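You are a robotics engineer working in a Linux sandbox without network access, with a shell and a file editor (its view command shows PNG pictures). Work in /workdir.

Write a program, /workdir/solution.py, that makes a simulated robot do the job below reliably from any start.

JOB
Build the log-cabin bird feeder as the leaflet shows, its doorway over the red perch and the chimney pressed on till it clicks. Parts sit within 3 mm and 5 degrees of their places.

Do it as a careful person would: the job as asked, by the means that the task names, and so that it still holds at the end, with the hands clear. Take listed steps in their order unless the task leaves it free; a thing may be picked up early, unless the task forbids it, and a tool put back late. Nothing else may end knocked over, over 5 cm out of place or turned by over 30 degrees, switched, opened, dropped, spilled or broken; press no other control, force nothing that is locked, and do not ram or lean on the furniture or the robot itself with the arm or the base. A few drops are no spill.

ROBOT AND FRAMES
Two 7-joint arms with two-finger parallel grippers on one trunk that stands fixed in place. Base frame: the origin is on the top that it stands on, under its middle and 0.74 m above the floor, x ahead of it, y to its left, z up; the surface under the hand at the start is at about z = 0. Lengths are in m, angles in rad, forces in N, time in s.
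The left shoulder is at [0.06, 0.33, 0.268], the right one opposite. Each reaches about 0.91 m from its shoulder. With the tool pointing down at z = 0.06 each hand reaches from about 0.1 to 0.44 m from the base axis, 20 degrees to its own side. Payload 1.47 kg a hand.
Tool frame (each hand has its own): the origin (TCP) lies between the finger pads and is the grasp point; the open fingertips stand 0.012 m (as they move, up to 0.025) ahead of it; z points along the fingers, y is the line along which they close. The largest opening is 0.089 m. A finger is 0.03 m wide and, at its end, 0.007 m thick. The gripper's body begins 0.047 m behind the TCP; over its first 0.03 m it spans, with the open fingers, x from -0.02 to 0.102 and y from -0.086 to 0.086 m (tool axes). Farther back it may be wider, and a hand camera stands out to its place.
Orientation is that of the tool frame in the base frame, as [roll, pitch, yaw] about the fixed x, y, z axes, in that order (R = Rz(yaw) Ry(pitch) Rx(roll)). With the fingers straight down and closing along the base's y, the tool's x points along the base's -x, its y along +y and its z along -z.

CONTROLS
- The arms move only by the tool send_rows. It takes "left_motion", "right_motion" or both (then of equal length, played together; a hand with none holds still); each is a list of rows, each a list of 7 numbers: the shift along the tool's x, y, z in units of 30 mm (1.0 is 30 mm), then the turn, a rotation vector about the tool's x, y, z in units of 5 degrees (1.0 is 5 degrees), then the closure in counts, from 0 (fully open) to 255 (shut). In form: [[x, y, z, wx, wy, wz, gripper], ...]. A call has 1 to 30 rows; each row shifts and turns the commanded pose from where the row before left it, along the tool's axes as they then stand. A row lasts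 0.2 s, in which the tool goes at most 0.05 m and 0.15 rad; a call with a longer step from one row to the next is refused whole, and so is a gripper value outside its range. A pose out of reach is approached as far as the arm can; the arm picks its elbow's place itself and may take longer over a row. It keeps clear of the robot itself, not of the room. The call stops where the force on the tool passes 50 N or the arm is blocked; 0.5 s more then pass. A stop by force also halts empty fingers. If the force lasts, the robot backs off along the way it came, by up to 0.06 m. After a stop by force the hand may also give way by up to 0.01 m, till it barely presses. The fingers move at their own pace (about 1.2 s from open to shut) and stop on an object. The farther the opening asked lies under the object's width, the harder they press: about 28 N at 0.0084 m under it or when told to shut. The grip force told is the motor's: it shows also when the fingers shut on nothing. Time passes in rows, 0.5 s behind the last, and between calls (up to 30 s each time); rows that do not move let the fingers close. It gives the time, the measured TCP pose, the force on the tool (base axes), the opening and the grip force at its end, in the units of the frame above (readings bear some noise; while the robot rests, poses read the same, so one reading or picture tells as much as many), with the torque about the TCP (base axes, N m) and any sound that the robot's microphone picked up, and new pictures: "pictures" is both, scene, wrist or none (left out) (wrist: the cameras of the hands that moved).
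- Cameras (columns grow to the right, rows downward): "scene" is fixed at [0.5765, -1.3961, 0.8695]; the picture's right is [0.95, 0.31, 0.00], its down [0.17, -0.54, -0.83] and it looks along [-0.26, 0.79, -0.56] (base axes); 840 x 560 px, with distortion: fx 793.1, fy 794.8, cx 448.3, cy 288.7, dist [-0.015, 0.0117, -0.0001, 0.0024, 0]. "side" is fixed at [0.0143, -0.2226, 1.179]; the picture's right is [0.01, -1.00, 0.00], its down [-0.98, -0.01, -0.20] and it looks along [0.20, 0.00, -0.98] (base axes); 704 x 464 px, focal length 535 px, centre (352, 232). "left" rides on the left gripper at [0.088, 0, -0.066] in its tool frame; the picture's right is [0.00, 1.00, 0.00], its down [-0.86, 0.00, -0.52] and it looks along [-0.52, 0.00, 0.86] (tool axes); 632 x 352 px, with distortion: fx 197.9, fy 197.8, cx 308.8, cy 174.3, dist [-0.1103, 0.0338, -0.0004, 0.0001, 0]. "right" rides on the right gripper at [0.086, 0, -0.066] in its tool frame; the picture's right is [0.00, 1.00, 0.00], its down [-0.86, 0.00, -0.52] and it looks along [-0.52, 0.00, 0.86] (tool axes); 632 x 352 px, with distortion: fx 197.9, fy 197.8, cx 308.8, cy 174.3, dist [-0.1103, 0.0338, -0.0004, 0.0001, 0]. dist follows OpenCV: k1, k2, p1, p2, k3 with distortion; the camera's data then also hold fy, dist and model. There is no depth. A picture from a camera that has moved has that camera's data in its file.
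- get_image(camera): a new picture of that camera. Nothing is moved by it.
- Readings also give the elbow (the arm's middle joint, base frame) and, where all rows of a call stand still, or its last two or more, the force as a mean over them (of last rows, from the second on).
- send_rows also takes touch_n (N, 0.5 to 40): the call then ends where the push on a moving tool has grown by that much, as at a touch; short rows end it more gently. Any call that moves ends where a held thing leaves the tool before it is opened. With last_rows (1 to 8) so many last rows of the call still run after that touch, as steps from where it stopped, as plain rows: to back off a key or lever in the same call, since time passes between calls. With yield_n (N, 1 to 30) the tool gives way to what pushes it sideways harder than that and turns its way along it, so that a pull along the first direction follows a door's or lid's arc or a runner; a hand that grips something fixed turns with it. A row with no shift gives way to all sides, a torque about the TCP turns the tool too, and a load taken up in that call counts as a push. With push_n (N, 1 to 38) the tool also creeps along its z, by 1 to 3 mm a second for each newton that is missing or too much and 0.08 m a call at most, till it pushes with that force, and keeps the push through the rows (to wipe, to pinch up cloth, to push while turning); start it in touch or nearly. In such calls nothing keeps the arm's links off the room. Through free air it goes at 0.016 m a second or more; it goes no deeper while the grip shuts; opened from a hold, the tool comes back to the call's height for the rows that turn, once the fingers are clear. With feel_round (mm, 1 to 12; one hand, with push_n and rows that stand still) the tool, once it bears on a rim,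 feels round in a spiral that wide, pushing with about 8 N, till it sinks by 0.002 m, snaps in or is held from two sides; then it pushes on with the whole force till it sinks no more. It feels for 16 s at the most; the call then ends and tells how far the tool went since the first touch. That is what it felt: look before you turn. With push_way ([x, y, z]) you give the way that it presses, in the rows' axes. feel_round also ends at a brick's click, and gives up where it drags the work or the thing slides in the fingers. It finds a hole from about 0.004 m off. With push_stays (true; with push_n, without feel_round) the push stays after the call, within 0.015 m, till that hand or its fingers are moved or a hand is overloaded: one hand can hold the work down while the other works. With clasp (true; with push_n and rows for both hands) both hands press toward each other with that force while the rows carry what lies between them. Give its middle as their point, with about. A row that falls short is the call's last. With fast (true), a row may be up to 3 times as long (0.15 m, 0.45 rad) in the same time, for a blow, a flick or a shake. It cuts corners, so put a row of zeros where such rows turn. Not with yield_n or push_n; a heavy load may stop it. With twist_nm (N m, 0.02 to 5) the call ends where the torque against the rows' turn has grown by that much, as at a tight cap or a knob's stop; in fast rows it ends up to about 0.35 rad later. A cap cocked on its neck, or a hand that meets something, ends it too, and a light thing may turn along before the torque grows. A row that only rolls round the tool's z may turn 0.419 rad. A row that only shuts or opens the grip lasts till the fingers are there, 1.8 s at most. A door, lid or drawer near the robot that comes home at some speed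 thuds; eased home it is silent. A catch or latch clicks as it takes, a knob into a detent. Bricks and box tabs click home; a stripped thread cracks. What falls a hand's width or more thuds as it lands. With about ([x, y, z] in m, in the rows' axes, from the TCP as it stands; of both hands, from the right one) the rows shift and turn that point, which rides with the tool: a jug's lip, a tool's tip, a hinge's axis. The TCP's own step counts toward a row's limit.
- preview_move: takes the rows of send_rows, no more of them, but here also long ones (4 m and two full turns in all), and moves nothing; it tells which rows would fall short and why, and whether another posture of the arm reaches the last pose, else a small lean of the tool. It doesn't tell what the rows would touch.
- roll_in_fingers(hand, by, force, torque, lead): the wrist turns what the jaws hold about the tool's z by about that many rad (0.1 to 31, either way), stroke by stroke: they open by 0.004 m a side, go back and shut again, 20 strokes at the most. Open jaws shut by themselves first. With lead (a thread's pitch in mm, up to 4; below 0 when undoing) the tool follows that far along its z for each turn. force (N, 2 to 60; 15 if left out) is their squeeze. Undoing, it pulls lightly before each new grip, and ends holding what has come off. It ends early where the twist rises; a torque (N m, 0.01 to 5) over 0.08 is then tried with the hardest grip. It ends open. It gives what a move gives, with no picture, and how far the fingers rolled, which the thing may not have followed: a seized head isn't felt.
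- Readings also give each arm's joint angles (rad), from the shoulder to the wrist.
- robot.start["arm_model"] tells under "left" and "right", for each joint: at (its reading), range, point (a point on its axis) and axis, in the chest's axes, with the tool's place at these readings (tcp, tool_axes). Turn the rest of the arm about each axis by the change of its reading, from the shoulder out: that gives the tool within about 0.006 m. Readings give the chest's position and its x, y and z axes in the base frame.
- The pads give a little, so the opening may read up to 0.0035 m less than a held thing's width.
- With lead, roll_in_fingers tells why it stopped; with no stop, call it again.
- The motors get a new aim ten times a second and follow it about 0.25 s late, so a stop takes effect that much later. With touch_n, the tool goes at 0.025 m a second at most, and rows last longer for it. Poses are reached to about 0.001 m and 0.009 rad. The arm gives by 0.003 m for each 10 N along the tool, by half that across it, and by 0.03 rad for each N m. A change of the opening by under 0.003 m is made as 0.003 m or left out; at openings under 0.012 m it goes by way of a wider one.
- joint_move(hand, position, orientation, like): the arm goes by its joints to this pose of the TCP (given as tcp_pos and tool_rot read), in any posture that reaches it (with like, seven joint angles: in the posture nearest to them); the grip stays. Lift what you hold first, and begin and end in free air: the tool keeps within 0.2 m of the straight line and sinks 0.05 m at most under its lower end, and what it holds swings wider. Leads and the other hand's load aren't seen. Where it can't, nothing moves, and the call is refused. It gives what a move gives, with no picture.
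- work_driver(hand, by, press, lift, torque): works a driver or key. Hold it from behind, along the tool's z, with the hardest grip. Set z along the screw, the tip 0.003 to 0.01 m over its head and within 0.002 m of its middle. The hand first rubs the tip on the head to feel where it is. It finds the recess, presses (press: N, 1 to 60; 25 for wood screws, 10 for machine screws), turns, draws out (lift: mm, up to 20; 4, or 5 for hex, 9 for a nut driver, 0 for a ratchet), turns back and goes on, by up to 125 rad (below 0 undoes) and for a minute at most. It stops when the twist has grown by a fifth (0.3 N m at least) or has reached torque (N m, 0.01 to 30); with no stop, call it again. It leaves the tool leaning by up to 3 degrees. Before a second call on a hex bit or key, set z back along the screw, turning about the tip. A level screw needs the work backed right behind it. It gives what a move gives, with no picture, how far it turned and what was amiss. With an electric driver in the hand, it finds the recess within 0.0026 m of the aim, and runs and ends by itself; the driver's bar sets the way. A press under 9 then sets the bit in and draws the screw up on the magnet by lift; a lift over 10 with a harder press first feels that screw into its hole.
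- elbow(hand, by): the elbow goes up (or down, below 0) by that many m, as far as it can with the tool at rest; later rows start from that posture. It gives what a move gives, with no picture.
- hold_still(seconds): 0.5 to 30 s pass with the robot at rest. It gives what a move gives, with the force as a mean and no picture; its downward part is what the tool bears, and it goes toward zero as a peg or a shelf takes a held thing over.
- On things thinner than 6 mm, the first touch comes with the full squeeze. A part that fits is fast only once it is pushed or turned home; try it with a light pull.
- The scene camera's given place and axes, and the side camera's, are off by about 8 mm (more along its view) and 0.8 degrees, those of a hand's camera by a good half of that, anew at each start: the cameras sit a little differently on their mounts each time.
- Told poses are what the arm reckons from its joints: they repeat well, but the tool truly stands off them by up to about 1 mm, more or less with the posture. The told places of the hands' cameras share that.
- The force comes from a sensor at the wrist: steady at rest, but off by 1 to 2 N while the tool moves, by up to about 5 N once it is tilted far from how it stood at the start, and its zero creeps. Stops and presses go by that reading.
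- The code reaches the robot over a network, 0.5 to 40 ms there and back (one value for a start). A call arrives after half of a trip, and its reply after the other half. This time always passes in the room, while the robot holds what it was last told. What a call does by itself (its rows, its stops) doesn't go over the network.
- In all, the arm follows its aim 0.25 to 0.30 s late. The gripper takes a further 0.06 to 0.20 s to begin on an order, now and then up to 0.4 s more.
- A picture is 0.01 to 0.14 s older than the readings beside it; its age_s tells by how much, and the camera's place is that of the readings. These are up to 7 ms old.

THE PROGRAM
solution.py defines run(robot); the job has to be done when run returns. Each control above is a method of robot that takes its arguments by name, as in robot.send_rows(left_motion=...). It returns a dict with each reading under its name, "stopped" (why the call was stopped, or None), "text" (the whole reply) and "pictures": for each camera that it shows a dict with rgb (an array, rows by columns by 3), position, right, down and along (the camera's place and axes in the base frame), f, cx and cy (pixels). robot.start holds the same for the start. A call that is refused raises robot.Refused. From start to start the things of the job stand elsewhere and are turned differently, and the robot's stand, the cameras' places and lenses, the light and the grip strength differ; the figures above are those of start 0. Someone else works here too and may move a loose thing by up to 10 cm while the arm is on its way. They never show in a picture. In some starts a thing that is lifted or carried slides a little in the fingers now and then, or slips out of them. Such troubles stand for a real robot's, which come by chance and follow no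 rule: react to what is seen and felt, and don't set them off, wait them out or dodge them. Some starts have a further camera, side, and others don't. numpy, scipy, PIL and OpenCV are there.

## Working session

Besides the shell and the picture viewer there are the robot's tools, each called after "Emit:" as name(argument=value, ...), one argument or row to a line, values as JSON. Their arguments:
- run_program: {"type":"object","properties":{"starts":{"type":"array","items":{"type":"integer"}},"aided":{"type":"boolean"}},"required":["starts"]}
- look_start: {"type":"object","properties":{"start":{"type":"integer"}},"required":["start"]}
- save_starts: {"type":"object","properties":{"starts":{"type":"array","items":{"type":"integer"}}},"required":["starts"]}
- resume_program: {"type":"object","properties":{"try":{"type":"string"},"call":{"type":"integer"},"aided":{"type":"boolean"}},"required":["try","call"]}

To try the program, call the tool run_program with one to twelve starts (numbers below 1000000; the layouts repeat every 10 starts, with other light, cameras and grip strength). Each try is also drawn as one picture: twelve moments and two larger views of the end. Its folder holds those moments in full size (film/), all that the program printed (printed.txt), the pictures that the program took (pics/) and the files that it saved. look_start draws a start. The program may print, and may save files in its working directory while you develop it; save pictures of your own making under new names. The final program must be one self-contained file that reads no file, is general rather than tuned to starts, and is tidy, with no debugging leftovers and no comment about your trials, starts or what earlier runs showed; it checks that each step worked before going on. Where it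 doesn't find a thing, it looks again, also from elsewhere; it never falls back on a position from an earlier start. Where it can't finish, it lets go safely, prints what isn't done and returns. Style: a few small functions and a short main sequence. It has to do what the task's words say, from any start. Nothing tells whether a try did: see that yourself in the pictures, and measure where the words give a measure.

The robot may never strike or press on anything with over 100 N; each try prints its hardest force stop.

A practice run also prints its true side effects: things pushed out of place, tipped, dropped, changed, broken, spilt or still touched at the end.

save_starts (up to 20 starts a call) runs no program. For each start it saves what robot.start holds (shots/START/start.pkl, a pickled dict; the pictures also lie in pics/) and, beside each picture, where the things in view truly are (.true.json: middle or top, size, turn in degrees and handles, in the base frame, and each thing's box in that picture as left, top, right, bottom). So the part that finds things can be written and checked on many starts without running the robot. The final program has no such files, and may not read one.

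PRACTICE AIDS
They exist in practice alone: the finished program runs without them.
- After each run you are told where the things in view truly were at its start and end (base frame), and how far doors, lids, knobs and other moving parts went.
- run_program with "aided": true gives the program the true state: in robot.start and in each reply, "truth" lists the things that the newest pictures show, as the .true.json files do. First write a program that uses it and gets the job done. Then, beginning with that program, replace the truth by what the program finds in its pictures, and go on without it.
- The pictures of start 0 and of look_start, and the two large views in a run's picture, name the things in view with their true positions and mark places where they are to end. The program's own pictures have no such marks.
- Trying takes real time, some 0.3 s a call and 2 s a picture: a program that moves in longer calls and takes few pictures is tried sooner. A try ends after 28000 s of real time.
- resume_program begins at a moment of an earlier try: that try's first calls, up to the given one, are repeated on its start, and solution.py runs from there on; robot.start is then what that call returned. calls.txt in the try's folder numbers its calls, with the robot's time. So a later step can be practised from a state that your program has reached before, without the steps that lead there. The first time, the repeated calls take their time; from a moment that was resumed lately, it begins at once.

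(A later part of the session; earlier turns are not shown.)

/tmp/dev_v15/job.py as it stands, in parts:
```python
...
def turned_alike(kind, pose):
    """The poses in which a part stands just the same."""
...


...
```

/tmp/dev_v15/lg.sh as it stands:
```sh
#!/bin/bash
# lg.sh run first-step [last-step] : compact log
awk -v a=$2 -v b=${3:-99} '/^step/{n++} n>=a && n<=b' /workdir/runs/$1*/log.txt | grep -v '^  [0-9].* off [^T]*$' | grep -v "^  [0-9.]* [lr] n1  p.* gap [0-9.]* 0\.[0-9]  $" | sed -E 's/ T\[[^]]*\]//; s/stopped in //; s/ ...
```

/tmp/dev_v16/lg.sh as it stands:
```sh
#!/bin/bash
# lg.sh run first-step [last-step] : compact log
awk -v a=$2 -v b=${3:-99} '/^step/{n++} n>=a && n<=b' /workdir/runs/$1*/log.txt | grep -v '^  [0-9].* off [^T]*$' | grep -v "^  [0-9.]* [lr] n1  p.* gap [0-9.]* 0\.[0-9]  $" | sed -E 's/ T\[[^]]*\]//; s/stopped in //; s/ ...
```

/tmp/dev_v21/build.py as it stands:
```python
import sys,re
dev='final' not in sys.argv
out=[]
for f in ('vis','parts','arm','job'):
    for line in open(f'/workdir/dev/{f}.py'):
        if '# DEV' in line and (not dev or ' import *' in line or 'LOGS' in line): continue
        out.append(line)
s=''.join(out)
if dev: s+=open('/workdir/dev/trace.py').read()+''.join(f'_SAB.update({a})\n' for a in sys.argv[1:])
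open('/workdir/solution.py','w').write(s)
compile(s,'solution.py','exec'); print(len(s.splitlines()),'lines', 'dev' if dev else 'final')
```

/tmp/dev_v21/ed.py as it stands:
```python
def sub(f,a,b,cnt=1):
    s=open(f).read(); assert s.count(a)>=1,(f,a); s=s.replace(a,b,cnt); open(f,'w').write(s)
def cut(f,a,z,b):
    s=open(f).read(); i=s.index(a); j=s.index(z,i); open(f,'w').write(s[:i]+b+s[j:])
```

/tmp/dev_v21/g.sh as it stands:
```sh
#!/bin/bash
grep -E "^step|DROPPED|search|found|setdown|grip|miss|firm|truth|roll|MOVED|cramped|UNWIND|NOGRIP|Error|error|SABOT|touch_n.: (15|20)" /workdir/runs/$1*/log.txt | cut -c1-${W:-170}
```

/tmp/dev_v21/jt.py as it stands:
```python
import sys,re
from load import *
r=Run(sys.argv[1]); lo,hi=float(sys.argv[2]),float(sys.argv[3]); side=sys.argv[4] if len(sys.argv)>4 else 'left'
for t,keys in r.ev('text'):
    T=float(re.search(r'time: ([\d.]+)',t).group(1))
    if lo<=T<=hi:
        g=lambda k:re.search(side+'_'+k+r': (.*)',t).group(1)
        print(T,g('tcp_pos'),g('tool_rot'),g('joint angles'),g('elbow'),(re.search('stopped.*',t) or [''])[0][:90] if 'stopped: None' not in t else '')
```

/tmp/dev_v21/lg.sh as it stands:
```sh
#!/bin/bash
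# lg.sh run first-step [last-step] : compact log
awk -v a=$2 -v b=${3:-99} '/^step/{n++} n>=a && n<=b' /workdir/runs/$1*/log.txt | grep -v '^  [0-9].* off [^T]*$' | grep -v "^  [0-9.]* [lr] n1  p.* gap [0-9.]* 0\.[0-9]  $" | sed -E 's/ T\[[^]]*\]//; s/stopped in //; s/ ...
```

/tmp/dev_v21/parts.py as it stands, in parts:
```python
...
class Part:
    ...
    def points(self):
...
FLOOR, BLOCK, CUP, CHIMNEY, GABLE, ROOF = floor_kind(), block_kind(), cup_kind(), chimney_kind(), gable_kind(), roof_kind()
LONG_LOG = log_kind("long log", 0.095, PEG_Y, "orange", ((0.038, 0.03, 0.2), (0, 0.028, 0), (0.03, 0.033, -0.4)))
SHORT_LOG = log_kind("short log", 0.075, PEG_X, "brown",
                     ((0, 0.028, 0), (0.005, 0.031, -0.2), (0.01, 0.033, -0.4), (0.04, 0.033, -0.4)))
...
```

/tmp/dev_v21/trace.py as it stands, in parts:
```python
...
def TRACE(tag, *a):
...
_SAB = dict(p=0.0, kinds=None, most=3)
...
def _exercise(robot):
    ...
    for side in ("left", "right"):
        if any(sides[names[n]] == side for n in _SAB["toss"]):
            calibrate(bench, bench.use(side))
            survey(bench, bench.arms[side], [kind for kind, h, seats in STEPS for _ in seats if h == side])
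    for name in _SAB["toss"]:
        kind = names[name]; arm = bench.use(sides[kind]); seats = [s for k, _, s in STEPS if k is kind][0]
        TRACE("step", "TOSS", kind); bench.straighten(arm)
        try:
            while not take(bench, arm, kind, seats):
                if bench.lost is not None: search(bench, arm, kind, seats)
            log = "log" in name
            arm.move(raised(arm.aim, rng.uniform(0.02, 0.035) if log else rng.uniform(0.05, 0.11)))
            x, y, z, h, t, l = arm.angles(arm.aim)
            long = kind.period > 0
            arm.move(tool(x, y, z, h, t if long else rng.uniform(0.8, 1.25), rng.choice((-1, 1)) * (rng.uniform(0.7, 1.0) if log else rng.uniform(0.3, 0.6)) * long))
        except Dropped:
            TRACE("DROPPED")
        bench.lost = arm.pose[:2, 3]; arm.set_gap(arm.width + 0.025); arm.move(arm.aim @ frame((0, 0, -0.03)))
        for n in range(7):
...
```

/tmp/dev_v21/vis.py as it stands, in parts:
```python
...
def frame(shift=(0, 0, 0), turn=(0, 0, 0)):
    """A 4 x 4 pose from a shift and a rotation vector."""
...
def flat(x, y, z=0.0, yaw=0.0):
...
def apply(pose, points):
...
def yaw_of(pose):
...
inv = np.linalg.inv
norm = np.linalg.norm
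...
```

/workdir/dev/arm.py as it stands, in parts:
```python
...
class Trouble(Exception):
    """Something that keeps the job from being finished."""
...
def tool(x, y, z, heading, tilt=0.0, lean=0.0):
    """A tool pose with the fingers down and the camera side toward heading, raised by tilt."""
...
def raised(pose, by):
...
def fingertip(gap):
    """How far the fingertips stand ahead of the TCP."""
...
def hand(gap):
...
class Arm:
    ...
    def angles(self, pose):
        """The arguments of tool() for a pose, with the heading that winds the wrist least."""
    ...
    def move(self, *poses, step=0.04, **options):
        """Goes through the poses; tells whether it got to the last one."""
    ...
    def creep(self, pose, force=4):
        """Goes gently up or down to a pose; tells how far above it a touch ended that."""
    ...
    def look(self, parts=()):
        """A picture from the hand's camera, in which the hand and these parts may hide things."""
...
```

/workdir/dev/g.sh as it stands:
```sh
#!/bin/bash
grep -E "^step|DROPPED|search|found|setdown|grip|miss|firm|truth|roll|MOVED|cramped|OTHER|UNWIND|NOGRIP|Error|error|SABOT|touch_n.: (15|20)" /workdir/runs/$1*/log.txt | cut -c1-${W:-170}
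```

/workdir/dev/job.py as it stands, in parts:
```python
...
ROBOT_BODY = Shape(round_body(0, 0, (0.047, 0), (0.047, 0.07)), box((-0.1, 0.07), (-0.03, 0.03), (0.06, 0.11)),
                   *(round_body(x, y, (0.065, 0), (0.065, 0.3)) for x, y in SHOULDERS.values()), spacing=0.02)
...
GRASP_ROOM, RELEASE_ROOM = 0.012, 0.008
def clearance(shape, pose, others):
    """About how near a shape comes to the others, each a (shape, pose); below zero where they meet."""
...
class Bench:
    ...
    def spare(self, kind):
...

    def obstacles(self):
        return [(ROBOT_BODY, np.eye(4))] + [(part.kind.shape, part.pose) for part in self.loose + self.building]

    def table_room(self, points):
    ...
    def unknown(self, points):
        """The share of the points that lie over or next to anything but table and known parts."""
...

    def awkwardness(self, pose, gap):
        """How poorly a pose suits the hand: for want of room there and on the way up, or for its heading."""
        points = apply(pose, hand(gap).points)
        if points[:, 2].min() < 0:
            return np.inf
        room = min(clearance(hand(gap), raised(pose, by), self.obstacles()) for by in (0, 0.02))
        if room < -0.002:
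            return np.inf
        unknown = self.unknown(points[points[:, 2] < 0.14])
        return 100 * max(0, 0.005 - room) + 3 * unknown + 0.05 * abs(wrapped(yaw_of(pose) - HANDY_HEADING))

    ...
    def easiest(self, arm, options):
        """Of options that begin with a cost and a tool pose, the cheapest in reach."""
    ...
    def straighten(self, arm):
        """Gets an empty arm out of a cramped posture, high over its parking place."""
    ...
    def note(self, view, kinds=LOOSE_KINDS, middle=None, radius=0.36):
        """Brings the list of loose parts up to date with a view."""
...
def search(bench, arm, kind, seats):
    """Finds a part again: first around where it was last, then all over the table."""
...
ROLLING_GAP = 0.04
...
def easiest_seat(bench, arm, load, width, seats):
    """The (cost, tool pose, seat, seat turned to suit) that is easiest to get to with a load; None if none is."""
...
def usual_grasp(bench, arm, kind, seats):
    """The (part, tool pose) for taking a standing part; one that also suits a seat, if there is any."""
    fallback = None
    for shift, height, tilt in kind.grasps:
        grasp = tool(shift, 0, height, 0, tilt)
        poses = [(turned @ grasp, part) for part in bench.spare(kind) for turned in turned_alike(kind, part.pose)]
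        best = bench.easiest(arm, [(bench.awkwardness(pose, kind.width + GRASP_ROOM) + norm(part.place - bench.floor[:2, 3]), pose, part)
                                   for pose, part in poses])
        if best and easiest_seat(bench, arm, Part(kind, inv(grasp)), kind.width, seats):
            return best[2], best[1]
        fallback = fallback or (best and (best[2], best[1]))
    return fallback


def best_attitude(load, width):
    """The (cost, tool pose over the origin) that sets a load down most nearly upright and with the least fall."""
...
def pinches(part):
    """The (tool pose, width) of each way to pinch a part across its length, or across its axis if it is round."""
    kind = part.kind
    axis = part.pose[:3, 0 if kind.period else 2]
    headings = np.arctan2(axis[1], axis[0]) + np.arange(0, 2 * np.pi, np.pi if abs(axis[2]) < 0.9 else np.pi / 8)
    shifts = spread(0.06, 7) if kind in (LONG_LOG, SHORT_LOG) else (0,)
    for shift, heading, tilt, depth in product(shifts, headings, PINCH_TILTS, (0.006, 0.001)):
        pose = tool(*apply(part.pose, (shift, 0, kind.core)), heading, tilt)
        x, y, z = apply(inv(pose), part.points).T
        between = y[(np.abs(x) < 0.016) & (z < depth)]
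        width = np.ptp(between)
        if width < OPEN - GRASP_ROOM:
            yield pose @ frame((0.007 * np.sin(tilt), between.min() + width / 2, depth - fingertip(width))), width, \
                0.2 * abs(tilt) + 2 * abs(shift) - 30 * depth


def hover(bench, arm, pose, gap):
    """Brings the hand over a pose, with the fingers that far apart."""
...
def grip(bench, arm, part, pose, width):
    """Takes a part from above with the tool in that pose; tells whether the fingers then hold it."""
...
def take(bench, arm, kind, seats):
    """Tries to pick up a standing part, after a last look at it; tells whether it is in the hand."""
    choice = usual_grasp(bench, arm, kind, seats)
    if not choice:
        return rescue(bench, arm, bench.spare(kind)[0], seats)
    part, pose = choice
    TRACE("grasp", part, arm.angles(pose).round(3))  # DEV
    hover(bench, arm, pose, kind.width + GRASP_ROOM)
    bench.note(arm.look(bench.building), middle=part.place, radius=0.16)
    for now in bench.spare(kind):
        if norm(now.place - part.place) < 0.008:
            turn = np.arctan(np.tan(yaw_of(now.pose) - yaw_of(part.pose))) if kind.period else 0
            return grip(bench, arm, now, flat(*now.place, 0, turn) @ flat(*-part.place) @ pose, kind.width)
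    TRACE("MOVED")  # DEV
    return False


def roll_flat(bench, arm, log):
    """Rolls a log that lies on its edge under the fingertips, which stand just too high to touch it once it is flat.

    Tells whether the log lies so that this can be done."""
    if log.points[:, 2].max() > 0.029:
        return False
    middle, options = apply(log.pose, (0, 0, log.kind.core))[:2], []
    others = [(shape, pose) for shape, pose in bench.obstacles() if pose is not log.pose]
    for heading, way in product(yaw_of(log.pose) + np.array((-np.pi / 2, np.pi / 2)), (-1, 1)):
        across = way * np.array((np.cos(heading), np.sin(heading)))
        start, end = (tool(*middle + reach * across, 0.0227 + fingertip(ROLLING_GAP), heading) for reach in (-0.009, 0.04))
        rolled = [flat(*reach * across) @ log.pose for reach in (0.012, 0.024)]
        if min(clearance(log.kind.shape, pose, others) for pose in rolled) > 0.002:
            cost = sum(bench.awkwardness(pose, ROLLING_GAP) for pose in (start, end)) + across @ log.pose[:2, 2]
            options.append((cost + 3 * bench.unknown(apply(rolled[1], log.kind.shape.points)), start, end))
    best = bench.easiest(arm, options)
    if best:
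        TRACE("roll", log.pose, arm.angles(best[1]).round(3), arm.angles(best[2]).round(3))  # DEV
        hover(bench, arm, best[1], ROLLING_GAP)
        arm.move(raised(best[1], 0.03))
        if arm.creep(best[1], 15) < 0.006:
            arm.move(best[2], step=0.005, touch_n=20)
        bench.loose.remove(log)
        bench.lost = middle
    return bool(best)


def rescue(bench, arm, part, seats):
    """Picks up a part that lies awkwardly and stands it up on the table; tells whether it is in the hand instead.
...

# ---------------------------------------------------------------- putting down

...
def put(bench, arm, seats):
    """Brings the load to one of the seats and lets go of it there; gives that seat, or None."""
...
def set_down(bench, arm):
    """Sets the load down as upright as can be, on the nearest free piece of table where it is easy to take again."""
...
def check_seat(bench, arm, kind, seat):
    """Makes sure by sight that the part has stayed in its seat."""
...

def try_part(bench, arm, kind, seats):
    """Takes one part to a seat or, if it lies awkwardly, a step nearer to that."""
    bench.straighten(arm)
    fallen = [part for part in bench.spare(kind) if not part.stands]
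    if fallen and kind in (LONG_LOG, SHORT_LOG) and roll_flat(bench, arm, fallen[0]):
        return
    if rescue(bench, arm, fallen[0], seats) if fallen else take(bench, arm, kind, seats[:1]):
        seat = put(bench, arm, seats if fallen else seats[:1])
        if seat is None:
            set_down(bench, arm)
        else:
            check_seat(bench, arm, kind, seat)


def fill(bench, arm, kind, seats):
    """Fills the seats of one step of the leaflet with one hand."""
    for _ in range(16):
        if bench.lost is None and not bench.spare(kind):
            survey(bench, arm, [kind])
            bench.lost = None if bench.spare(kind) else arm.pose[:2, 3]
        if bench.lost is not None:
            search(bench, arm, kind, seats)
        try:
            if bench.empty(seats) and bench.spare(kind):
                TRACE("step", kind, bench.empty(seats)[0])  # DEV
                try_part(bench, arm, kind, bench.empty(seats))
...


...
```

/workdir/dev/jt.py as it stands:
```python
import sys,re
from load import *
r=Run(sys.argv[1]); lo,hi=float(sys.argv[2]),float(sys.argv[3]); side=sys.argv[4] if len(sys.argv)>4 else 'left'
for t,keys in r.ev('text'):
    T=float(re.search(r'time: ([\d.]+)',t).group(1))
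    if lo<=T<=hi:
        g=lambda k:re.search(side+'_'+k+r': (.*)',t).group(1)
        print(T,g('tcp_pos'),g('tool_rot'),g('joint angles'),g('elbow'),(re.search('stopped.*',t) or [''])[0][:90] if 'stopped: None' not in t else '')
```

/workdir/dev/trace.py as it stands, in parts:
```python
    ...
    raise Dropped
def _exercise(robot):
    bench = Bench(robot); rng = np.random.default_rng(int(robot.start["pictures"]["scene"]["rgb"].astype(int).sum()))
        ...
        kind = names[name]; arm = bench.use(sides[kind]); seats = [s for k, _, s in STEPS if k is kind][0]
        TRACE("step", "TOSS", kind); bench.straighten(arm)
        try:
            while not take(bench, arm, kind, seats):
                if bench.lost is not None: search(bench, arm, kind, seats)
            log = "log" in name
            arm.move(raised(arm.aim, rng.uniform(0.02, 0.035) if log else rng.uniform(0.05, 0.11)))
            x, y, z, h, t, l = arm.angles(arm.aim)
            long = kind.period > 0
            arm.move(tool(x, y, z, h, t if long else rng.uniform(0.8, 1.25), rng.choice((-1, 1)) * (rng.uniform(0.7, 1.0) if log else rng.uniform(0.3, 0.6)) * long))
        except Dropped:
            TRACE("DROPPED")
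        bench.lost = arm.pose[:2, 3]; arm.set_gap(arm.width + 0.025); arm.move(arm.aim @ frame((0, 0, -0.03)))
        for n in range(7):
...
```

View /workdir/runs/022_start8/film.png

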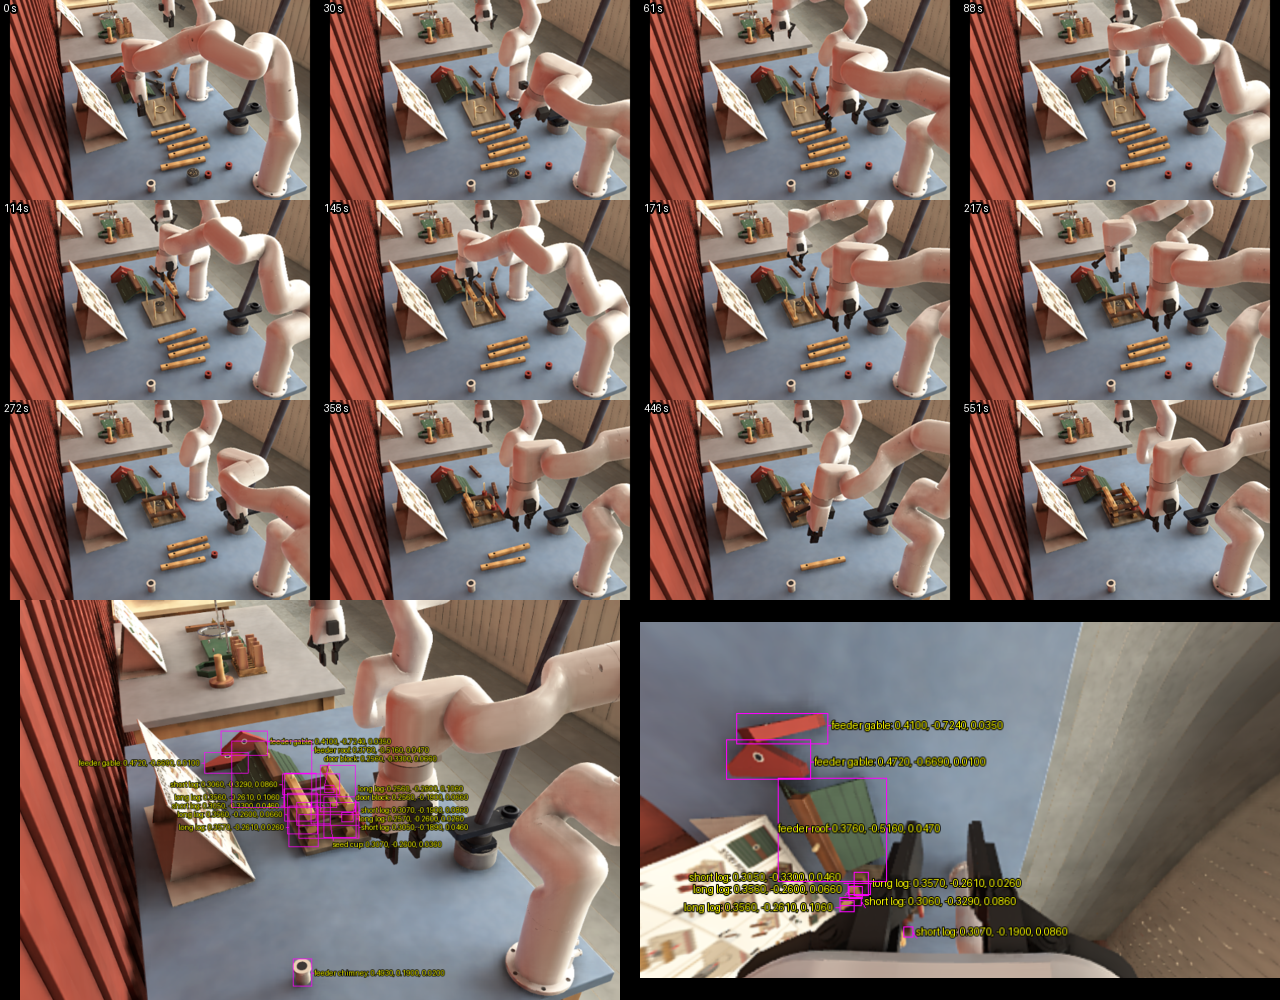

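```bash
cd /workdir/dev; python3 jt.py 022 0 560 | awk 'NR%4==0' | cut -d' ' -f1-4,8-14 | head -90
```

```text
13.0 [0.3553, -0.3032, 0.1899] [0.988, 0.716, 0.188, 1.196, -0.044, 1.059, -0.429]
30.1 [0.2692, 0.2, 0.2804] [1.414, -1.351, -0.656, 2.635, -0.52, 1.485, -0.454]
43.6 [0.3001, 0.2, 0.2802] [1.545, -1.028, -0.679, 2.456, -0.565, 1.593, -0.433]
60.7 [0.3, 0.2, 0.2802] [1.545, -1.028, -0.679, 2.456, -0.565, 1.593, -0.433]
75.2 [0.3274, 0.2019, 0.1794] [1.265, -0.75, -0.749, 2.658, -0.534, 1.148, 0.518]
83.8 [0.3274, 0.2019, 0.1893] [1.272, -0.777, -0.74, 2.644, -0.532, 1.18, 0.524]
96.2 [0.3086, -0.2594, 0.0493] [1.517, 0.84, -0.483, 1.429, 0.452, 0.976, 0.913]
104.0 [0.3467, -0.0991, 0.1004] [1.712, 0.337, -0.7, 2.145, 0.08, 0.63, 0.948]
113.9 [0.2552, -0.2998, 0.1844] [1.484, 0.562, -0.304, 1.475, 0.278, 0.949, -0.471]
124.4 [0.2548, -0.2995, 0.1843] [1.459, 0.557, -0.271, 1.477, 0.253, 0.948, -0.457]
136.9 [0.3312, -0.0439, 0.0299] [1.618, 0.356, -0.602, 2.367, 0.047, 0.391, 1.068]
144.9 [0.3556, -0.3, 0.173] [1.286, 0.723, -0.276, 1.241, 0.318, 1.035, -0.618]
157.8 [0.3002, 0.1994, 0.2808] [1.093, -0.812, -0.428, 2.489, -0.311, 1.422, -0.738]
168.2 [0.3002, 0.1994, 0.2807] [1.093, -0.812, -0.428, 2.489, -0.311, 1.422, -0.738]
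176.0 [0.3002, 0.1994, 0.2807] [1.093, -0.812, -0.428, 2.489, -0.311, 1.422, -0.738]
183.9 [0.3002, 0.1994, 0.2807] [1.093, -0.812, -0.428, 2.489, -0.311, 1.422, -0.738]
192.6 [0.3002, 0.1994, 0.2808] [1.093, -0.812, -0.428, 2.489, -0.311, 1.422, -0.738]
200.6 [0.3002, 0.1994, 0.2807] [1.093, -0.812, -0.428, 2.489, -0.311, 1.422, -0.738]
207.9 [0.3002, 0.1994, 0.2807] [1.093, -0.812, -0.428, 2.489, -0.311, 1.422, -0.738]
215.7 [0.3002, 0.1994, 0.2807] [1.093, -0.812, -0.428, 2.489, -0.311, 1.422, -0.74]
226.6 [0.2649, 0.2111, 0.1799] [0.738, -0.848, -0.197, 2.845, -0.166, 1.14, 0.281]
234.6 [0.2638, 0.2111, 0.1889] [0.74, -0.864, -0.197, 2.827, -0.159, 1.173, 0.278]
246.4 [0.2563, -0.3308, 0.0883] [1.171, 0.951, 0.199, 1.028, -0.166, 1.176, 0.949]
257.8 [0.1639, 0.2003, 0.1041] [0.747, -0.777, 0.038, 3.019, 0.127, 1.138, 0.309]
270.8 [0.165, 0.2007, 0.2411] [1.487, -1.316, -0.483, 2.765, -0.321, 1.637, -1.497]
285.1 [0.1651, 0.2003, 0.2499] [0.209, -1.234, 0.534, 2.686, 0.307, 1.689, 1.827]
315.6 [0.1896, 0.1232, 0.0334] [0.78, -0.323, 0.309, 3.039, 0.236, 0.421, 0.351]
322.8 [0.255, -0.1903, 0.1752] [0.845, 0.358, 0.421, 1.768, -0.166, 1.049, 0.817]
332.6 [0.3079, 0.0141, 0.1824] [0.661, -0.26, 0.305, 2.477, -0.11, 0.801, 1.012]
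340.5 [0.306, 0.0142, 0.0301] [0.606, 0.148, 0.3, 2.578, -0.606, 0.349, 1.44]
351.4 [0.3555, -0.2992, 0.086] [0.813, 0.85, 0.428, 1.332, -0.298, 0.85, -0.314]
360.1 [0.2997, 0.2001, 0.2812] [0.328, -0.728, 0.127, 2.498, 0.082, 1.368, -1.166]
367.9 [0.2997, 0.2001, 0.2812] [0.328, -0.728, 0.127, 2.498, 0.082, 1.368, -1.166]
376.2 [0.2997, 0.2001, 0.2812] [0.328, -0.728, 0.127, 2.498, 0.082, 1.368, -1.166]
382.4 [0.2997, 0.2001, 0.2812] [0.328, -0.728, 0.127, 2.498, 0.082, 1.368, -1.166]
391.5 [0.3, 0.1999, 0.2813] [0.328, -0.728, 0.127, 2.498, 0.082, 1.368, -1.166]
399.8 [0.3, 0.1999, 0.2813] [0.328, -0.728, 0.127, 2.498, 0.082, 1.37, -1.166]
410.4 [0.3, 0.1999, 0.2813] [0.328, -0.728, 0.127, 2.498, 0.082, 1.368, -1.166]
422.3 [0.3194, 0.0628, 0.183] [-0.033, -0.565, 0.874, 2.569, 0.38, 0.846, 0.534]
431.1 [0.3189, 0.0629, 0.1851] [0.012, -0.546, 0.829, 2.571, 0.342, 0.841, 0.562]
439.9 [0.2564, -0.2993, 0.1253] [0.572, 0.852, 0.941, 1.515, -0.752, 0.953, 0.091]
449.0 [0.3714, 0.1154, 0.1] [-0.325, -0.312, 1.031, 2.693, 0.347, 0.468, 0.298]
459.3 [0.3559, -0.3003, 0.1842] [0.552, 0.929, 0.976, 1.183, -0.712, 1.183, -0.138]
465.5 [0.3573, -0.3003, 0.1253] [0.541, 1.0, 0.951, 1.246, -0.775, 1.084, -0.108]
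475.9 [0.3001, 0.2003, 0.2795] [-1.497, 1.101, 2.429, 2.452, -0.63, 1.651, -0.36]
486.2 [0.3001, 0.2003, 0.2795] [-1.497, 1.101, 2.429, 2.452, -0.63, 1.651, -0.36]
499.1 [0.3001, 0.2002, 0.2795] [-1.497, 1.101, 2.429, 2.452, -0.63, 1.651, -0.36]
545.2 [0.2999, 0.1996, 0.3499] [-1.447, 1.026, 2.51, 2.238, -0.545, 1.796, -0.372]
```

```bash
cd /workdir/dev; grep -n "def take" -A18 job.py | head -5; grep -n "rescue\|Trouble" job.py trace.py
```

```text
350:def take(bench, arm, kind, seats):
351-    """Tries to pick up a standing part, after a last look at it; tells whether it is in the hand."""
352-    choice = usual_grasp(bench, arm, kind, seats)
353-    if not choice:
354-        return rescue(bench, arm, bench.spare(kind)[0], seats)
job.py:112:            raise Trouble(f"the {OTHER_SIDE[side]} arm can't be moved out of the way")
job.py:150:    raise Trouble("the feeder's floor was not found")
job.py:164:    raise Trouble("the feeder's floor could not be measured")
job.py:191:    raise Trouble("the building can't be made out any more")
job.py:260:        raise Trouble(f"no {kind.name} was found")
job.py:354:        return rescue(bench, arm, bench.spare(kind)[0], seats)
job.py:394:def rescue(bench, arm, part, seats):
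job.py:406:        raise Trouble(f"the {part.kind.name} lies where it can't be picked up")
job.py:497:    raise Trouble(f"there is no free spot for the {load.kind.name}")
job.py:525:        raise Trouble("the chimney did not click")
job.py:559:    if rescue(bench, arm, fallen[0], seats) if fallen else take(bench, arm, kind, seats[:1]):
job.py:585:    raise Trouble(f"the {kind.name} would not go into its place")
job.py:596:        except Trouble:
job.py:606:        with suppress(Trouble, Dropped):
job.py:619:    except (Trouble, robot.Refused) as trouble:
trace.py:97:                if not (kind in (LONG_LOG, SHORT_LOG) and roll_flat(bench, arm, fallen[0])) and rescue(bench, arm, fallen[0], seats):
trace.py:101:            except Trouble as t:
```

```bash
cd /workdir/dev; python3 - <<'E'
from ed import *
sub('job.py','''        poses = [(turned @ grasp, part) for part in bench.spare(kind) for turned in turned_alike(kind, part.pose)]
''','''        poses = [(turned @ grasp, part) for part in bench.spare(kind) if part.stands
                 for turned in turned_alike(kind, part.pose)]
''')
cut('job.py','def take(bench, arm, kind, seats):','    TRACE("grasp"','''def take(bench, arm, part, pose):
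    """Tries to pick up a standing part, after a last look at it; tells whether it is in the hand."""
    kind = part.kind
''')
sub('job.py','''    if log.points[:, 2].max() > 0.029:
''','''    if log.kind not in (LONG_LOG, SHORT_LOG) or log.stands or log.points[:, 2].max() > 0.029:
''')
cut('job.py','def rescue(bench, arm, part, seats):','# ---------------------------------------------------------------- putting down','''def best_pinch(bench, arm, part, seats):
    """The (tool pose, width, seats in reach with it) for a part that lies awkwardly; None if there is no room.

    A gable that lies flat can't be stood up on the table, so it goes straight to a seat."""
    options = []
    for pose, width, cost in pinches(part):
        load = Part(part.kind, inv(pose) @ part.pose)
        cost += best_attitude(load, width)[0] + bench.awkwardness(pose, width + GRASP_ROOM)
        direct = part.kind is GABLE and cost < np.inf and width > 0.06 and easiest_seat(bench, arm, load, width, seats)
        options.append((cost + 10 * (not direct), pose, width, seats if direct else []))
    best = bench.easiest(arm, options)
    return best and best[1:]


def pick(bench, arm, kind, seats):
    """Goes for a part of that kind, fallen ones first; gives the seats that suit the way it is then held."""
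    usual = usual_grasp(bench, arm, kind, seats[:1])
    for part in sorted(bench.spare(kind), key=lambda part: part.stands):
        if part.stands and usual:
            take(bench, arm, *usual)
            return seats[:1]
        if roll_flat(bench, arm, part):
            return []
        pinch = best_pinch(bench, arm, part, seats)
        if pinch:
            pose, width, suited = pinch
            hover(bench, arm, pose, width + GRASP_ROOM)
            if grip(bench, arm, part, pose, width):
                arm.creep(raised(arm.aim, 0.03), 10)
            return suited
    raise Trouble(f"the {kind.name} lies where it can't be picked up")


''')
cut('job.py','def try_part(','def fill(','''def try_part(bench, arm, kind, seats):
    """Takes one part to a seat or, if it lies awkwardly, a step nearer to that."""
    bench.straighten(arm)
    suited = pick(bench, arm, kind, seats)
    if arm.load:
        seat = put(bench, arm, suited)
        if seat is None:
            set_down(bench, arm)
        else:
            check_seat(bench, arm, kind, seat)


''')
cut('job.py','def take(bench, arm, part, pose):','def roll_flat','''def take(bench, arm, part, pose):
    """Tries to pick up a standing part, after a last look at it."""
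    kind = part.kind
    TRACE("grasp", part, arm.angles(pose).round(3))  # DEV
    hover(bench, arm, pose, kind.width + GRASP_ROOM)
    bench.note(arm.look(bench.building), middle=part.place, radius=0.16)
    now = next((now for now in bench.spare(kind) if norm(now.place - part.place) < 0.008), None)
    if not now: TRACE("MOVED")  # DEV
    if now:
        turn = np.arctan(np.tan(yaw_of(now.pose) - yaw_of(part.pose))) if kind.period else 0
        grip(bench, arm, now, flat(*now.place, 0, turn) @ flat(*-part.place) @ pose, kind.width)


''')
sub('trace.py','''            while not take(bench, arm, kind, seats):
                if bench.lost is not None: search(bench, arm, kind, seats)
''','''            while not arm.load:
                pick(bench, arm, kind, seats)
                if bench.lost is not None: search(bench, arm, kind, seats)
''')
sub('trace.py','''                if not (kind in (LONG_LOG, SHORT_LOG) and roll_flat(bench, arm, fallen[0])) and rescue(bench, arm, fallen[0], seats):
                    print(name, "kept"); set_down(bench, arm)
''','''                pick(bench, arm, kind, seats)
                if arm.load: set_down(bench, arm)
''')
E
cd ..; python3 dev/build.py "p=1,kinds=['gable'],most=1,lean=1,rows=(2,3)"; grep -n "" runs/022_start8/calls.txt | sed -n '285,300p' | cut -c1-150
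```

```text
1535 lines dev
285:285 464.6 s send_rows
286:286 465.5 s send_rows
287:287 466.7 s send_rows
288:288 466.7 s get_image
289:289 471.1 s send_rows
290:290 471.2 s preview_move
291:291 471.2 s preview_move
292:292 475.2 s send_rows
293:293 475.9 s send_rows
294:294 475.9 s get_image
295:295 478.6 s send_rows
296:296 482.2 s send_rows
297:297 483.3 s send_rows
298:298 483.4 s get_image
299:299 486.2 s send_rows
300:300 487.3 s send_rows
```

Emit:
run_program(
  starts=[8],
)

```text
start 8: the program ran to its end; ended at 525 s after 323 calls; force stops 0; side effects: none; picture: runs/023_start8/film.png
truly, at the start (base frame, m): long log middle [0.308, -0.097, 0.01], turned -2.0 degrees; long log middle [0.292, -0.047, 0.01], turned 3.0 degrees; long log middle [0.268, 0.015, 0.01], turned -1.0 degrees; long log middle [0.28, 0.063, 0.01], turned -1.0 degrees; long log middle [0.333, 0.12, 0.01], turned -6.0 degrees; short log middle [0.162, -0.416, 0.01], turned -103.0 degrees; short log middle [0.238, -0.479, 0.01], turned -84.0 degrees; short log middle [0.096, -0.603, 0.01], turned -122.0 degrees; short log middle [0.2, -0.677, 0.01], turned -84.0 degrees; door block middle [0.164, 0.2, 0.01], turned -110.0 degrees; feeder gable middle [0.418, -0.656, 0.035], turned -95.0 degrees; door block middle [0.263, 0.211, 0.01], turned -82.0 degrees; feeder gable middle [0.41, -0.719, 0.035], turned -79.0 degrees; seed cup middle [0.325, 0.202, 0.02], turned -92.0 degrees; feeder roof middle [0.376, -0.516, 0.047], turned -88.0 degrees; feeder chimney middle [0.493, 0.19, 0.02], turned 171.0 degrees
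truly, at the end (base frame, m): long log middle [0.258, -0.262, 0.026], turned -90.0 degrees; long log middle [0.358, -0.261, 0.026], turned -90.0 degrees; long log middle [0.358, -0.261, 0.066], turned -90.0 degrees; long log middle [0.258, -0.261, 0.106], turned -90.0 degrees; long log middle [0.358, -0.261, 0.106], turned -90.0 degrees; short log middle [0.308, -0.331, 0.086], turned 0.0 degrees; short log middle [0.308, -0.191, 0.046], turned 0.0 degrees; short log middle [0.308, -0.331, 0.046], turned -179.0 degrees; short log middle [0.307, -0.191, 0.086], turned 0.0 degrees; door block middle [0.258, -0.191, 0.066], turned -110.0 degrees; feeder gable middle [0.369, -0.638, 0.035], turned -86.0 degrees; door block middle [0.258, -0.331, 0.066], turned -89.0 degrees; feeder gable middle [0.307, -0.191, 0.151], turned -90.0 degrees; seed cup middle [0.307, -0.261, 0.036], turned -69.0 degrees; feeder roof middle [0.376, -0.516, 0.047], turned -88.0 degrees; feeder chimney middle [0.493, 0.19, 0.02], turned 171.0 degrees
Not done: the gable lies where it can't be picked up. Not in place: gable, roof, chimney. The chimney is not pressed home.
cpu 71 looks 73
```

```bash
cd /workdir; dev/lg.sh 023 14 | tail -60; cd dev; cat show.py
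```

```text
step gable [0,70,116] 
 grasp gable(411,-718,0,11) [ 0.411 -0.718  0.066  0.191  0.    -0.   ]
look#69  seen [gable(411,-720,0,11) gable(369,-638,0,3)] n=4
 grip gable(411,-720,0,11) [ 0.411 -0.72   0.066  0.192  0.    -0.   ] 0.0200
  497.3 r n1  p[0.4109,-0.7195,0.0659,0.194,0.002,-0.0006] F[0.3,-0.8,0.5] gap 0.0199 27.7  
look#70 near gable [-0.7,0.2,0] [0,0,-0.2] [0.9524 63] [410,-719.5,0] [0,0,10.7]
look#71 wide gable [0.3,-0,1.1] [-0.1,-0.3,0.2] [0.9683 63]
 hold gable [0.1,0.3,0.2] [0,0.2,0.1] [0.9032 62] [307.3,-191,154.7] [-0,0.3,0.4]
 floor [1.3,1,0] [0,0,-0.4] [0.8059 0]
  505.8 r n6 {'touch_n': 4} p[0.3093,-0.1914,0.1941,0.002,0.002,-0.0016] F[0.6,-0.3,-0.1] gap 0.0199 27.8 row 4 TOUCH' 
  506.7 r n4 {'touch_n': 6} p[0.3094,-0.1913,0.194,0.002,0.002,-0.0016] F[0.2,-0.4,0.4] gap 0.0199 28.2 row 2 TOUCH' 
 nudge [-1.20000000e-03  1.46957616e-19] 0.0123
  509.2 r n4 {'touch_n': 4} p[0.3084,-0.1911,0.181,0.002,0.004,-0.0036] F[-0.1,-0.9,1.4] gap 0.0199 27.9 row 4 TOUCH' 
 seated [-1.7,-0.1,-0.7] [-0.2,0.1,-0.1]
look#72 check gable [-1.5,-0.7,0] [0,0,0.4] [0.9823 113]
 floor [-0.4,-0.5,0] [0,0,0.2] [0.7736 0]
step gable [0,-70,116] 
 OTHER ARM 
step gable [0,-70,116] 
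 cramped [-1.4920 1.1030 2.4240 2.4450 -0.6320 1.6530 -0.3600]
  522.9 l n0 UNWIND [-0.051,-0.757,0.344,2.279,0.236,1.588,-1.365] p[0.2999,0.1998,0.3497,-1.573,0.004,0.0004] F[-0.6,0.2,0.3] gap 0.0331 0.2  
import sys
from load import *
r=Run(sys.argv[1]); ns=[int(a) for a in sys.argv[4:]]
mont([r.files[n] for n in ns],int(sys.argv[2]),'/workdir/v/a.png',float(sys.argv[3]),[str(n) for n in ns])
```

```bash
cd /workdir; dev/lg.sh 023 13 13 | tail; cd dev; python3 show.py 023 2 1.0 68 69
```

```text
look#64 near gable [0.4,-0.2,0] [0,0,-0.1] [0.9365 63] [417.4,-656.4,0] [0,0,174.6]
  437.4 r n8 SABOTAGE p[0.4166,-0.6686,0.1691,-0.087,-0,0.4516] F[0.3,-0.5,0.6] gap 0.0499 0.0  
 DROPPED 
  445.2 r n30  p[0.371,-0.6728,0.244,-2.785,-0.002,0.0386] F[0.7,-0.8,0.7] gap 0.0281 0.0  
look#65look#66look#67look#68  seen [roof(377,-515,0,91)] n=3
  seen [] n=3
  seen [roof(376,-516,0,91)] n=3
  seen [] n=3
 search gable [0.417,-0.669] views 4
 found gable [369.5,-638,0] [0,0,3.6] 0.0000 [0.9252 548]
```

View /workdir/v/a.png

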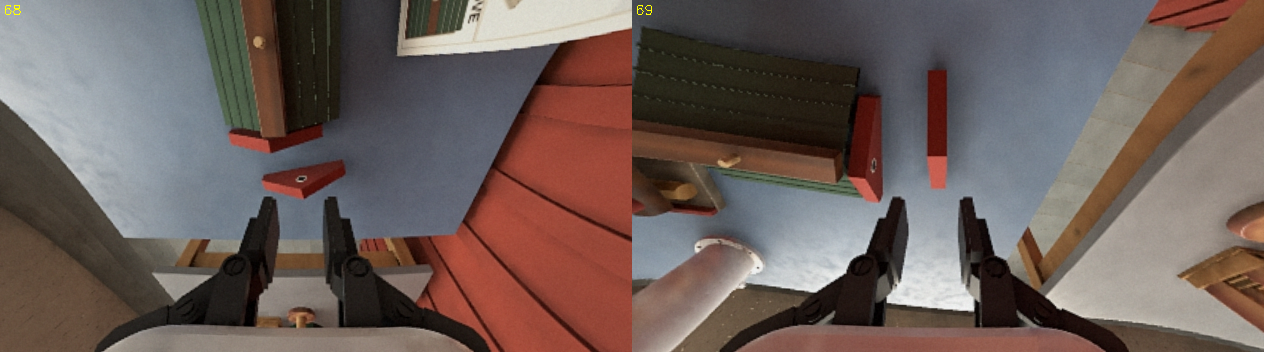

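```bash
cd /workdir/dev; python3 - <<'E'
from ed import *
sub('job.py','''    def obstacles(self):
        return [(ROBOT_BODY, np.eye(4))] + [(part.kind.shape, part.pose) for part in self.loose + self.building]
''','''    def obstacles(self, but=None):
        parts = [part for part in self.loose + self.building if part is not but]
        return [(ROBOT_BODY, np.eye(4))] + [(part.kind.shape, part.pose) for part in parts]
''')
sub('job.py','def awkwardness(self, pose, gap):','def awkwardness(self, pose, gap, but=None):')
sub('job.py','raised(pose, by), self.obstacles()) for by','raised(pose, by), self.obstacles(but)) for by')
cut('job.py','def roll_flat(','def best_pinch','''def rolling_strokes(bench, log):
    """The (cost, start, end) of strokes across a log on its edge, just too high to touch it once it lies flat."""
    middle = apply(log.pose, (0, 0, log.kind.core))[:2]
    for heading, way in product(yaw_of(log.pose) + np.array((-np.pi / 2, np.pi / 2)), (-1, 1)):
        across = way * np.array((np.cos(heading), np.sin(heading)))
        rolled = [Part(log.kind, flat(*reach * across) @ log.pose) for reach in (0.012, 0.024)]
        if min(clearance(log.kind.shape, part.pose, bench.obstacles(but=log)) for part in rolled) > 0.002:
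            start, end = (tool(*middle + reach * across, 0.0227 + fingertip(ROLLING_GAP), heading) for reach in (-0.009, 0.04))
            yield across @ log.pose[:2, 2] + 3 * bench.unknown(rolled[1].points), start, end


def dragging_strokes(bench, part):
    """The (cost, start, end) of strokes that draw a part by its top to where there is room to grip it."""
    points, others = part.points, bench.obstacles(but=part)
    top = points[points[:, 2] > points[:, 2].max() - 0.002].mean(0)
    foot = points[points[:, 2] < points[:, 2].min() + 0.003]
    plain = [(pose, width) for pose, width, cost in pinches(part) if cost < 0.01]
    for heading in yaw_of(part.pose) + np.arange(0, 2 * np.pi, part.kind.period / 2 or np.pi / 4):
        way = np.array((np.cos(heading), np.sin(heading), 0))
        for reach in np.arange(0.01, 0.125, 0.01):
            shift = frame(reach * way)
            if np.ptp(foot @ way) < 0.5 * top[2] or clearance(part.kind.shape, shift @ part.pose, others) < -0.002:
                break
            cost = min((bench.awkwardness(shift @ pose, width + 2 * GRASP_ROOM, part) for pose, width in plain), default=np.inf)
            for turn in np.arange(4) * np.pi / 2:
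                start = tool(*top + (0, 0, fingertip(0) - 0.002), heading + turn)
                yield cost + 2 * reach + 3 * bench.unknown(apply(shift, points)), start, shift @ start


def stroke(bench, arm, part, strokes, gap, **pressing):
    """Moves a part under the fingertips by the easiest of the strokes; tells whether there was one."""
    best = bench.easiest(arm, [(cost + sum(bench.awkwardness(pose, gap, part) for pose in ends), *ends)
                               for cost, *ends in strokes if cost < np.inf])
    if best:
        _, start, end = best
        TRACE("stroke", part, arm.angles(start).round(3), arm.angles(end).round(3))  # DEV
        hover(bench, arm, start, gap)
        arm.move(raised(start, 0.03))
        if arm.creep(start, 15) < 0.006:
            arm.move(end, step=0.005, **pressing)
        bench.loose.remove(part)
        bench.lost = end[:2, 3]
    return bool(best)


''')
sub('job.py','''        if roll_flat(bench, arm, part):
            return []
''','''        on_edge = kind in (LONG_LOG, SHORT_LOG) and not part.stands and part.points[:, 2].max() < 0.029
        if on_edge and stroke(bench, arm, part, rolling_strokes(bench, part), ROLLING_GAP, touch_n=20):
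            return []
''')
sub('job.py','''    raise Trouble(f"the {kind.name} lies where it can't be picked up")
''','''    if any(stroke(bench, arm, part, dragging_strokes(bench, part), 0, push_n=6) for part in bench.spare(kind)):
        return []
    raise Trouble(f"the {kind.name} lies where it can't be picked up")
''')
sub('job.py','2 * abs(shift) - 30 * depth','2 * abs(shift) + 30 * (0.006 - depth)')
sub('g.sh','|roll|','|stroke|push_n|')
sub('trace.py','''def _exercise(robot):''','''def _crowd(bench, kind, arm):
    """drag one part of the kind against its nearest neighbour"""
    part = min(bench.spare(kind), key=lambda p: clearance(kind.shape, p.pose, bench.obstacles(p)))
    pts = part.points; top = pts[pts[:, 2] > pts[:, 2].max() - 0.002].mean(0); best = None
    for heading in yaw_of(part.pose) + np.arange(0, 2 * np.pi, kind.period / 2 or np.pi / 8):
        way = np.array((np.cos(heading), np.sin(heading), 0))
        for reach in np.arange(0.0, 0.12, 0.002):
            if clearance(kind.shape, frame(reach * way) @ part.pose, bench.obstacles(part)) < 0.002:
                if not best or reach < best[0]: best = reach, way, heading
                break
    reach, way, heading = best
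    starts = [tool(*top + (0, 0, fingertip(0) - 0.002), heading + t) for t in np.arange(4) * np.pi / 2]
    stroke(bench, arm, part, [(0, s, frame(reach * way) @ s) for s in starts], 0, push_n=6)
    return part.place + reach * way[:2]
def _exercise(robot):''')
sub('trace.py','''        TRACE("step", "TOSS", kind); bench.straighten(arm)
''','''        TRACE("step", "TOSS", kind); bench.straighten(arm)
        if _SAB.get("crowd"):
            at = _crowd(bench, kind, arm)
            for n in range(2):
                search(bench, arm, kind, seats)
                part = min(bench.spare(kind), key=lambda p: norm(p.place - at))
                TRACE("truth", at.round(3), part, clearance(kind.shape, part.pose, bench.obstacles(part)))
                bench.straighten(arm)
                if n == 0 and not stroke(bench, arm, part, dragging_strokes(bench, part), 0, push_n=6): print("no stroke"); break
                if n == 0: at = bench.lost
            continue
''')
E
cd ..; python3 dev/build.py "crowd=1,toss=['long log','door block','short log','gable','seed cup','chimney']"
```

```text
1581 lines dev
```

Emit:
run_program(
  starts=[8],
)

```text
start 8: the program ran to its end; ended at 297 s after 109 calls; force stops 0; side effects: none; picture: runs/024_start8/film.png
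truly, at the start (base frame, m): long log middle [0.308, -0.097, 0.01], turned -2.0 degrees; long log middle [0.292, -0.047, 0.01], turned 3.0 degrees; long log middle [0.268, 0.015, 0.01], turned -1.0 degrees; long log middle [0.28, 0.063, 0.01], turned -1.0 degrees; long log middle [0.333, 0.12, 0.01], turned -6.0 degrees; short log middle [0.162, -0.416, 0.01], turned -103.0 degrees; short log middle [0.238, -0.479, 0.01], turned -84.0 degrees; short log middle [0.096, -0.603, 0.01], turned -122.0 degrees; short log middle [0.2, -0.677, 0.01], turned -84.0 degrees; door block middle [0.164, 0.2, 0.01], turned -110.0 degrees; feeder gable middle [0.418, -0.656, 0.035], turned -95.0 degrees; door block middle [0.263, 0.211, 0.01], turned -82.0 degrees; feeder gable middle [0.41, -0.719, 0.035], turned -79.0 degrees; seed cup middle [0.325, 0.202, 0.02], turned -92.0 degrees; feeder roof middle [0.376, -0.516, 0.047], turned -88.0 degrees; feeder chimney middle [0.493, 0.19, 0.02], turned 171.0 degrees
truly, at the end (base frame, m): long log middle [0.246, -0.116, 0.01], turned -7.0 degrees; long log middle [0.292, -0.047, 0.01], turned 3.0 degrees; long log middle [0.268, 0.015, 0.01], turned -1.0 degrees; long log middle [0.28, 0.063, 0.01], turned -1.0 degrees; long log middle [0.333, 0.12, 0.01], turned -6.0 degrees; short log middle [0.162, -0.416, 0.01], turned -103.0 degrees; short log middle [0.238, -0.479, 0.01], turned -84.0 degrees; short log middle [0.096, -0.603, 0.01], turned -122.0 degrees; short log middle [0.2, -0.677, 0.01], turned -84.0 degrees; door block middle [0.164, 0.2, 0.01], turned -110.0 degrees; feeder gable middle [0.418, -0.656, 0.035], turned -95.0 degrees; door block middle [0.276, 0.214, 0.01], turned -82.0 degrees; feeder gable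 middle [0.41, -0.719, 0.035], turned -79.0 degrees; seed cup middle [0.325, 0.202, 0.02], turned -92.0 degrees; feeder roof middle [0.376, -0.516, 0.047], turned -88.0 degrees; feeder chimney middle [0.493, 0.19, 0.02], turned 171.0 degrees
mbda spot: norm(spot - bench.lost))):
                                                                           ~~~~~^~~~~~~~~~~~
TypeError: unsupported operand type(s) for -: 'float' and 'NoneType'

cpu 124 looks 30
```

```bash
cd /workdir; W=210 dev/g.sh 024; grep -n "preview" runs/024*/log.txt | head
```

```text
step TOSS long log
 stroke long log(309,-97,0,178) [ 0.309 -0.097  0.042 -0.042  0.    -0.   ] [ 0.31  -0.081  0.042 -0.042  0.    -0.   ]
  79.7 l n6 {'touch_n': 15} p[0.3098, -0.0971, 0.0438, -0.044, -0.0, -0.0016] F[-0.2, 1.4, 3.8] T[0.03, 0.0, 0.0] gap 0.0 22.0   off [0.4, -0.2, -1.6] [-0.1, -0.0, 0.1]
  81.0 l n4 {'push_n': 6} p[0.3109, -0.084, 0.0438, -0.044, 0.002, -0.0106] F[0.3, -2.2, 6.8] T[-0.02, 0.07, 0.01] gap 0.0 22.3   off [0.9, 2.7, -1.6] [-0.6, 0.1, 0.1]
 search long log [0.31, -0.081] views 3
 found long log [309.5, -85.1, 0.0] [0.0, 0.0, 177.3] 0.0000 [0.8707 495]
 truth [ 0.31  -0.081] long log(310,-85,0,177) 0.0049
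 stroke long log(310,-85,0,177) [ 0.31  -0.085  0.042 -0.047 -0.     0.   ] [ 0.309 -0.105  0.042 -0.047 -0.     0.   ]
  129.4 l n7 {'touch_n': 15} p[0.3096, -0.0853, 0.0421, -0.047, -0.0, 0.0016] F[0.2, 0.0, 0.3] T[-0.02, 0.03, 0.0] gap 0.0 22.6   off [0.1, 0.2, 0.1] [0.1, -0.0, -0.0]
  130.8 l n4 {'push_n': 6} p[0.3083, -0.1045, 0.0358, -0.047, 0.0, 0.0036] F[-0.3, 0.3, 0.8] T[-0.06, 0.0, 0.0] gap 0.0 23.3   off [-0.3, -0.6, 6.4] [0.2, -0.0, -0.0]
 search long log [0.309, -0.105] views 4
 found long log [247.1, -116.5, 0.0] [0.0, 0.0, 172.3] 0.0000 [0.8266 646]
 truth [ 0.309 -0.105] long log(293,-47,0,3) 0.0284
step TOSS door block
 stroke door block(265,211,0,0) [ 0.265  0.211  0.042 -1.571  0.    -0.   ] [ 0.289  0.211  0.042 -1.571  0.    -0.   ]
  188.4 l n7 {'touch_n': 15} p[0.2657, 0.2112, 0.0444, -1.573, 0.002, -0.0016] F[-1.1, 0.7, 7.2] T[0.03, 0.03, 0.03] gap 0.0 21.9   off [-0.4, -0.7, -2.1] [-0.1, 0.1, 0.1]
  190.0 l n5 {'push_n': 6} p[0.2882, 0.211, 0.0448, -1.573, 0.004, -0.0036] F[-1.9, 0.0, 5.0] T[0.0, 0.05, 0.0] gap 0.0 21.8   off [-0.2, 0.8, -2.5] [-0.2, 0.2, 0.1]
 search door block [0.289, 0.211] views 4
 found door block [284.7, 210.1, 0.0] [-0.0, -0.0, -160.9] 0.0000 [0.9236 275]
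 truth [0.289 0.211] door block(285,210,0,-161) 0.0049
 stroke door block(285,210,0,-161) [ 0.285  0.21   0.042  1.119 -0.    -0.   ] [ 0.276  0.214  0.042  1.119 -0.    -0.   ]
  242.3 l n7 {'touch_n': 15} p[0.2853, 0.2095, 0.0443, 1.117, -0.0, 0.0006] F[-2.2, 1.0, 7.5] T[0.07, 0.06, 0.0] gap 0.0 21.8   off [-0.3, 0.8, -2.0] [0.0, 0.0, 0.1]
  243.5 l n3 {'push_n': 6} p[0.2782, 0.2132, 0.0442, 1.117, -0.0, -0.0066] F[1.8, -0.6, 4.9] T[0.0, -0.04, -0.03] gap 0.0 21.9   off [-0.0, 2.8, -1.9] [-0.4, -0.0, 0.1]
 search door block [0.276, 0.214] views 4
 found door block [277.4, 213.6, 0.0] [0.0, 0.0, 78.1] 0.0000 [0.9043 282]
 found door block [469.7, 387.5, 11.9] [-81.0, -7.7, -8.0] 1.4182 [0.5664 143]
 truth [0.276 0.214] door block(277,214,0,78) 0.0124
step TOSS short log
    search(bench, arm, kind, seats)
  File "solution.py", line 1036, in search
TypeError: unsupported operand type(s) for -: 'float' and 'NoneType'
```

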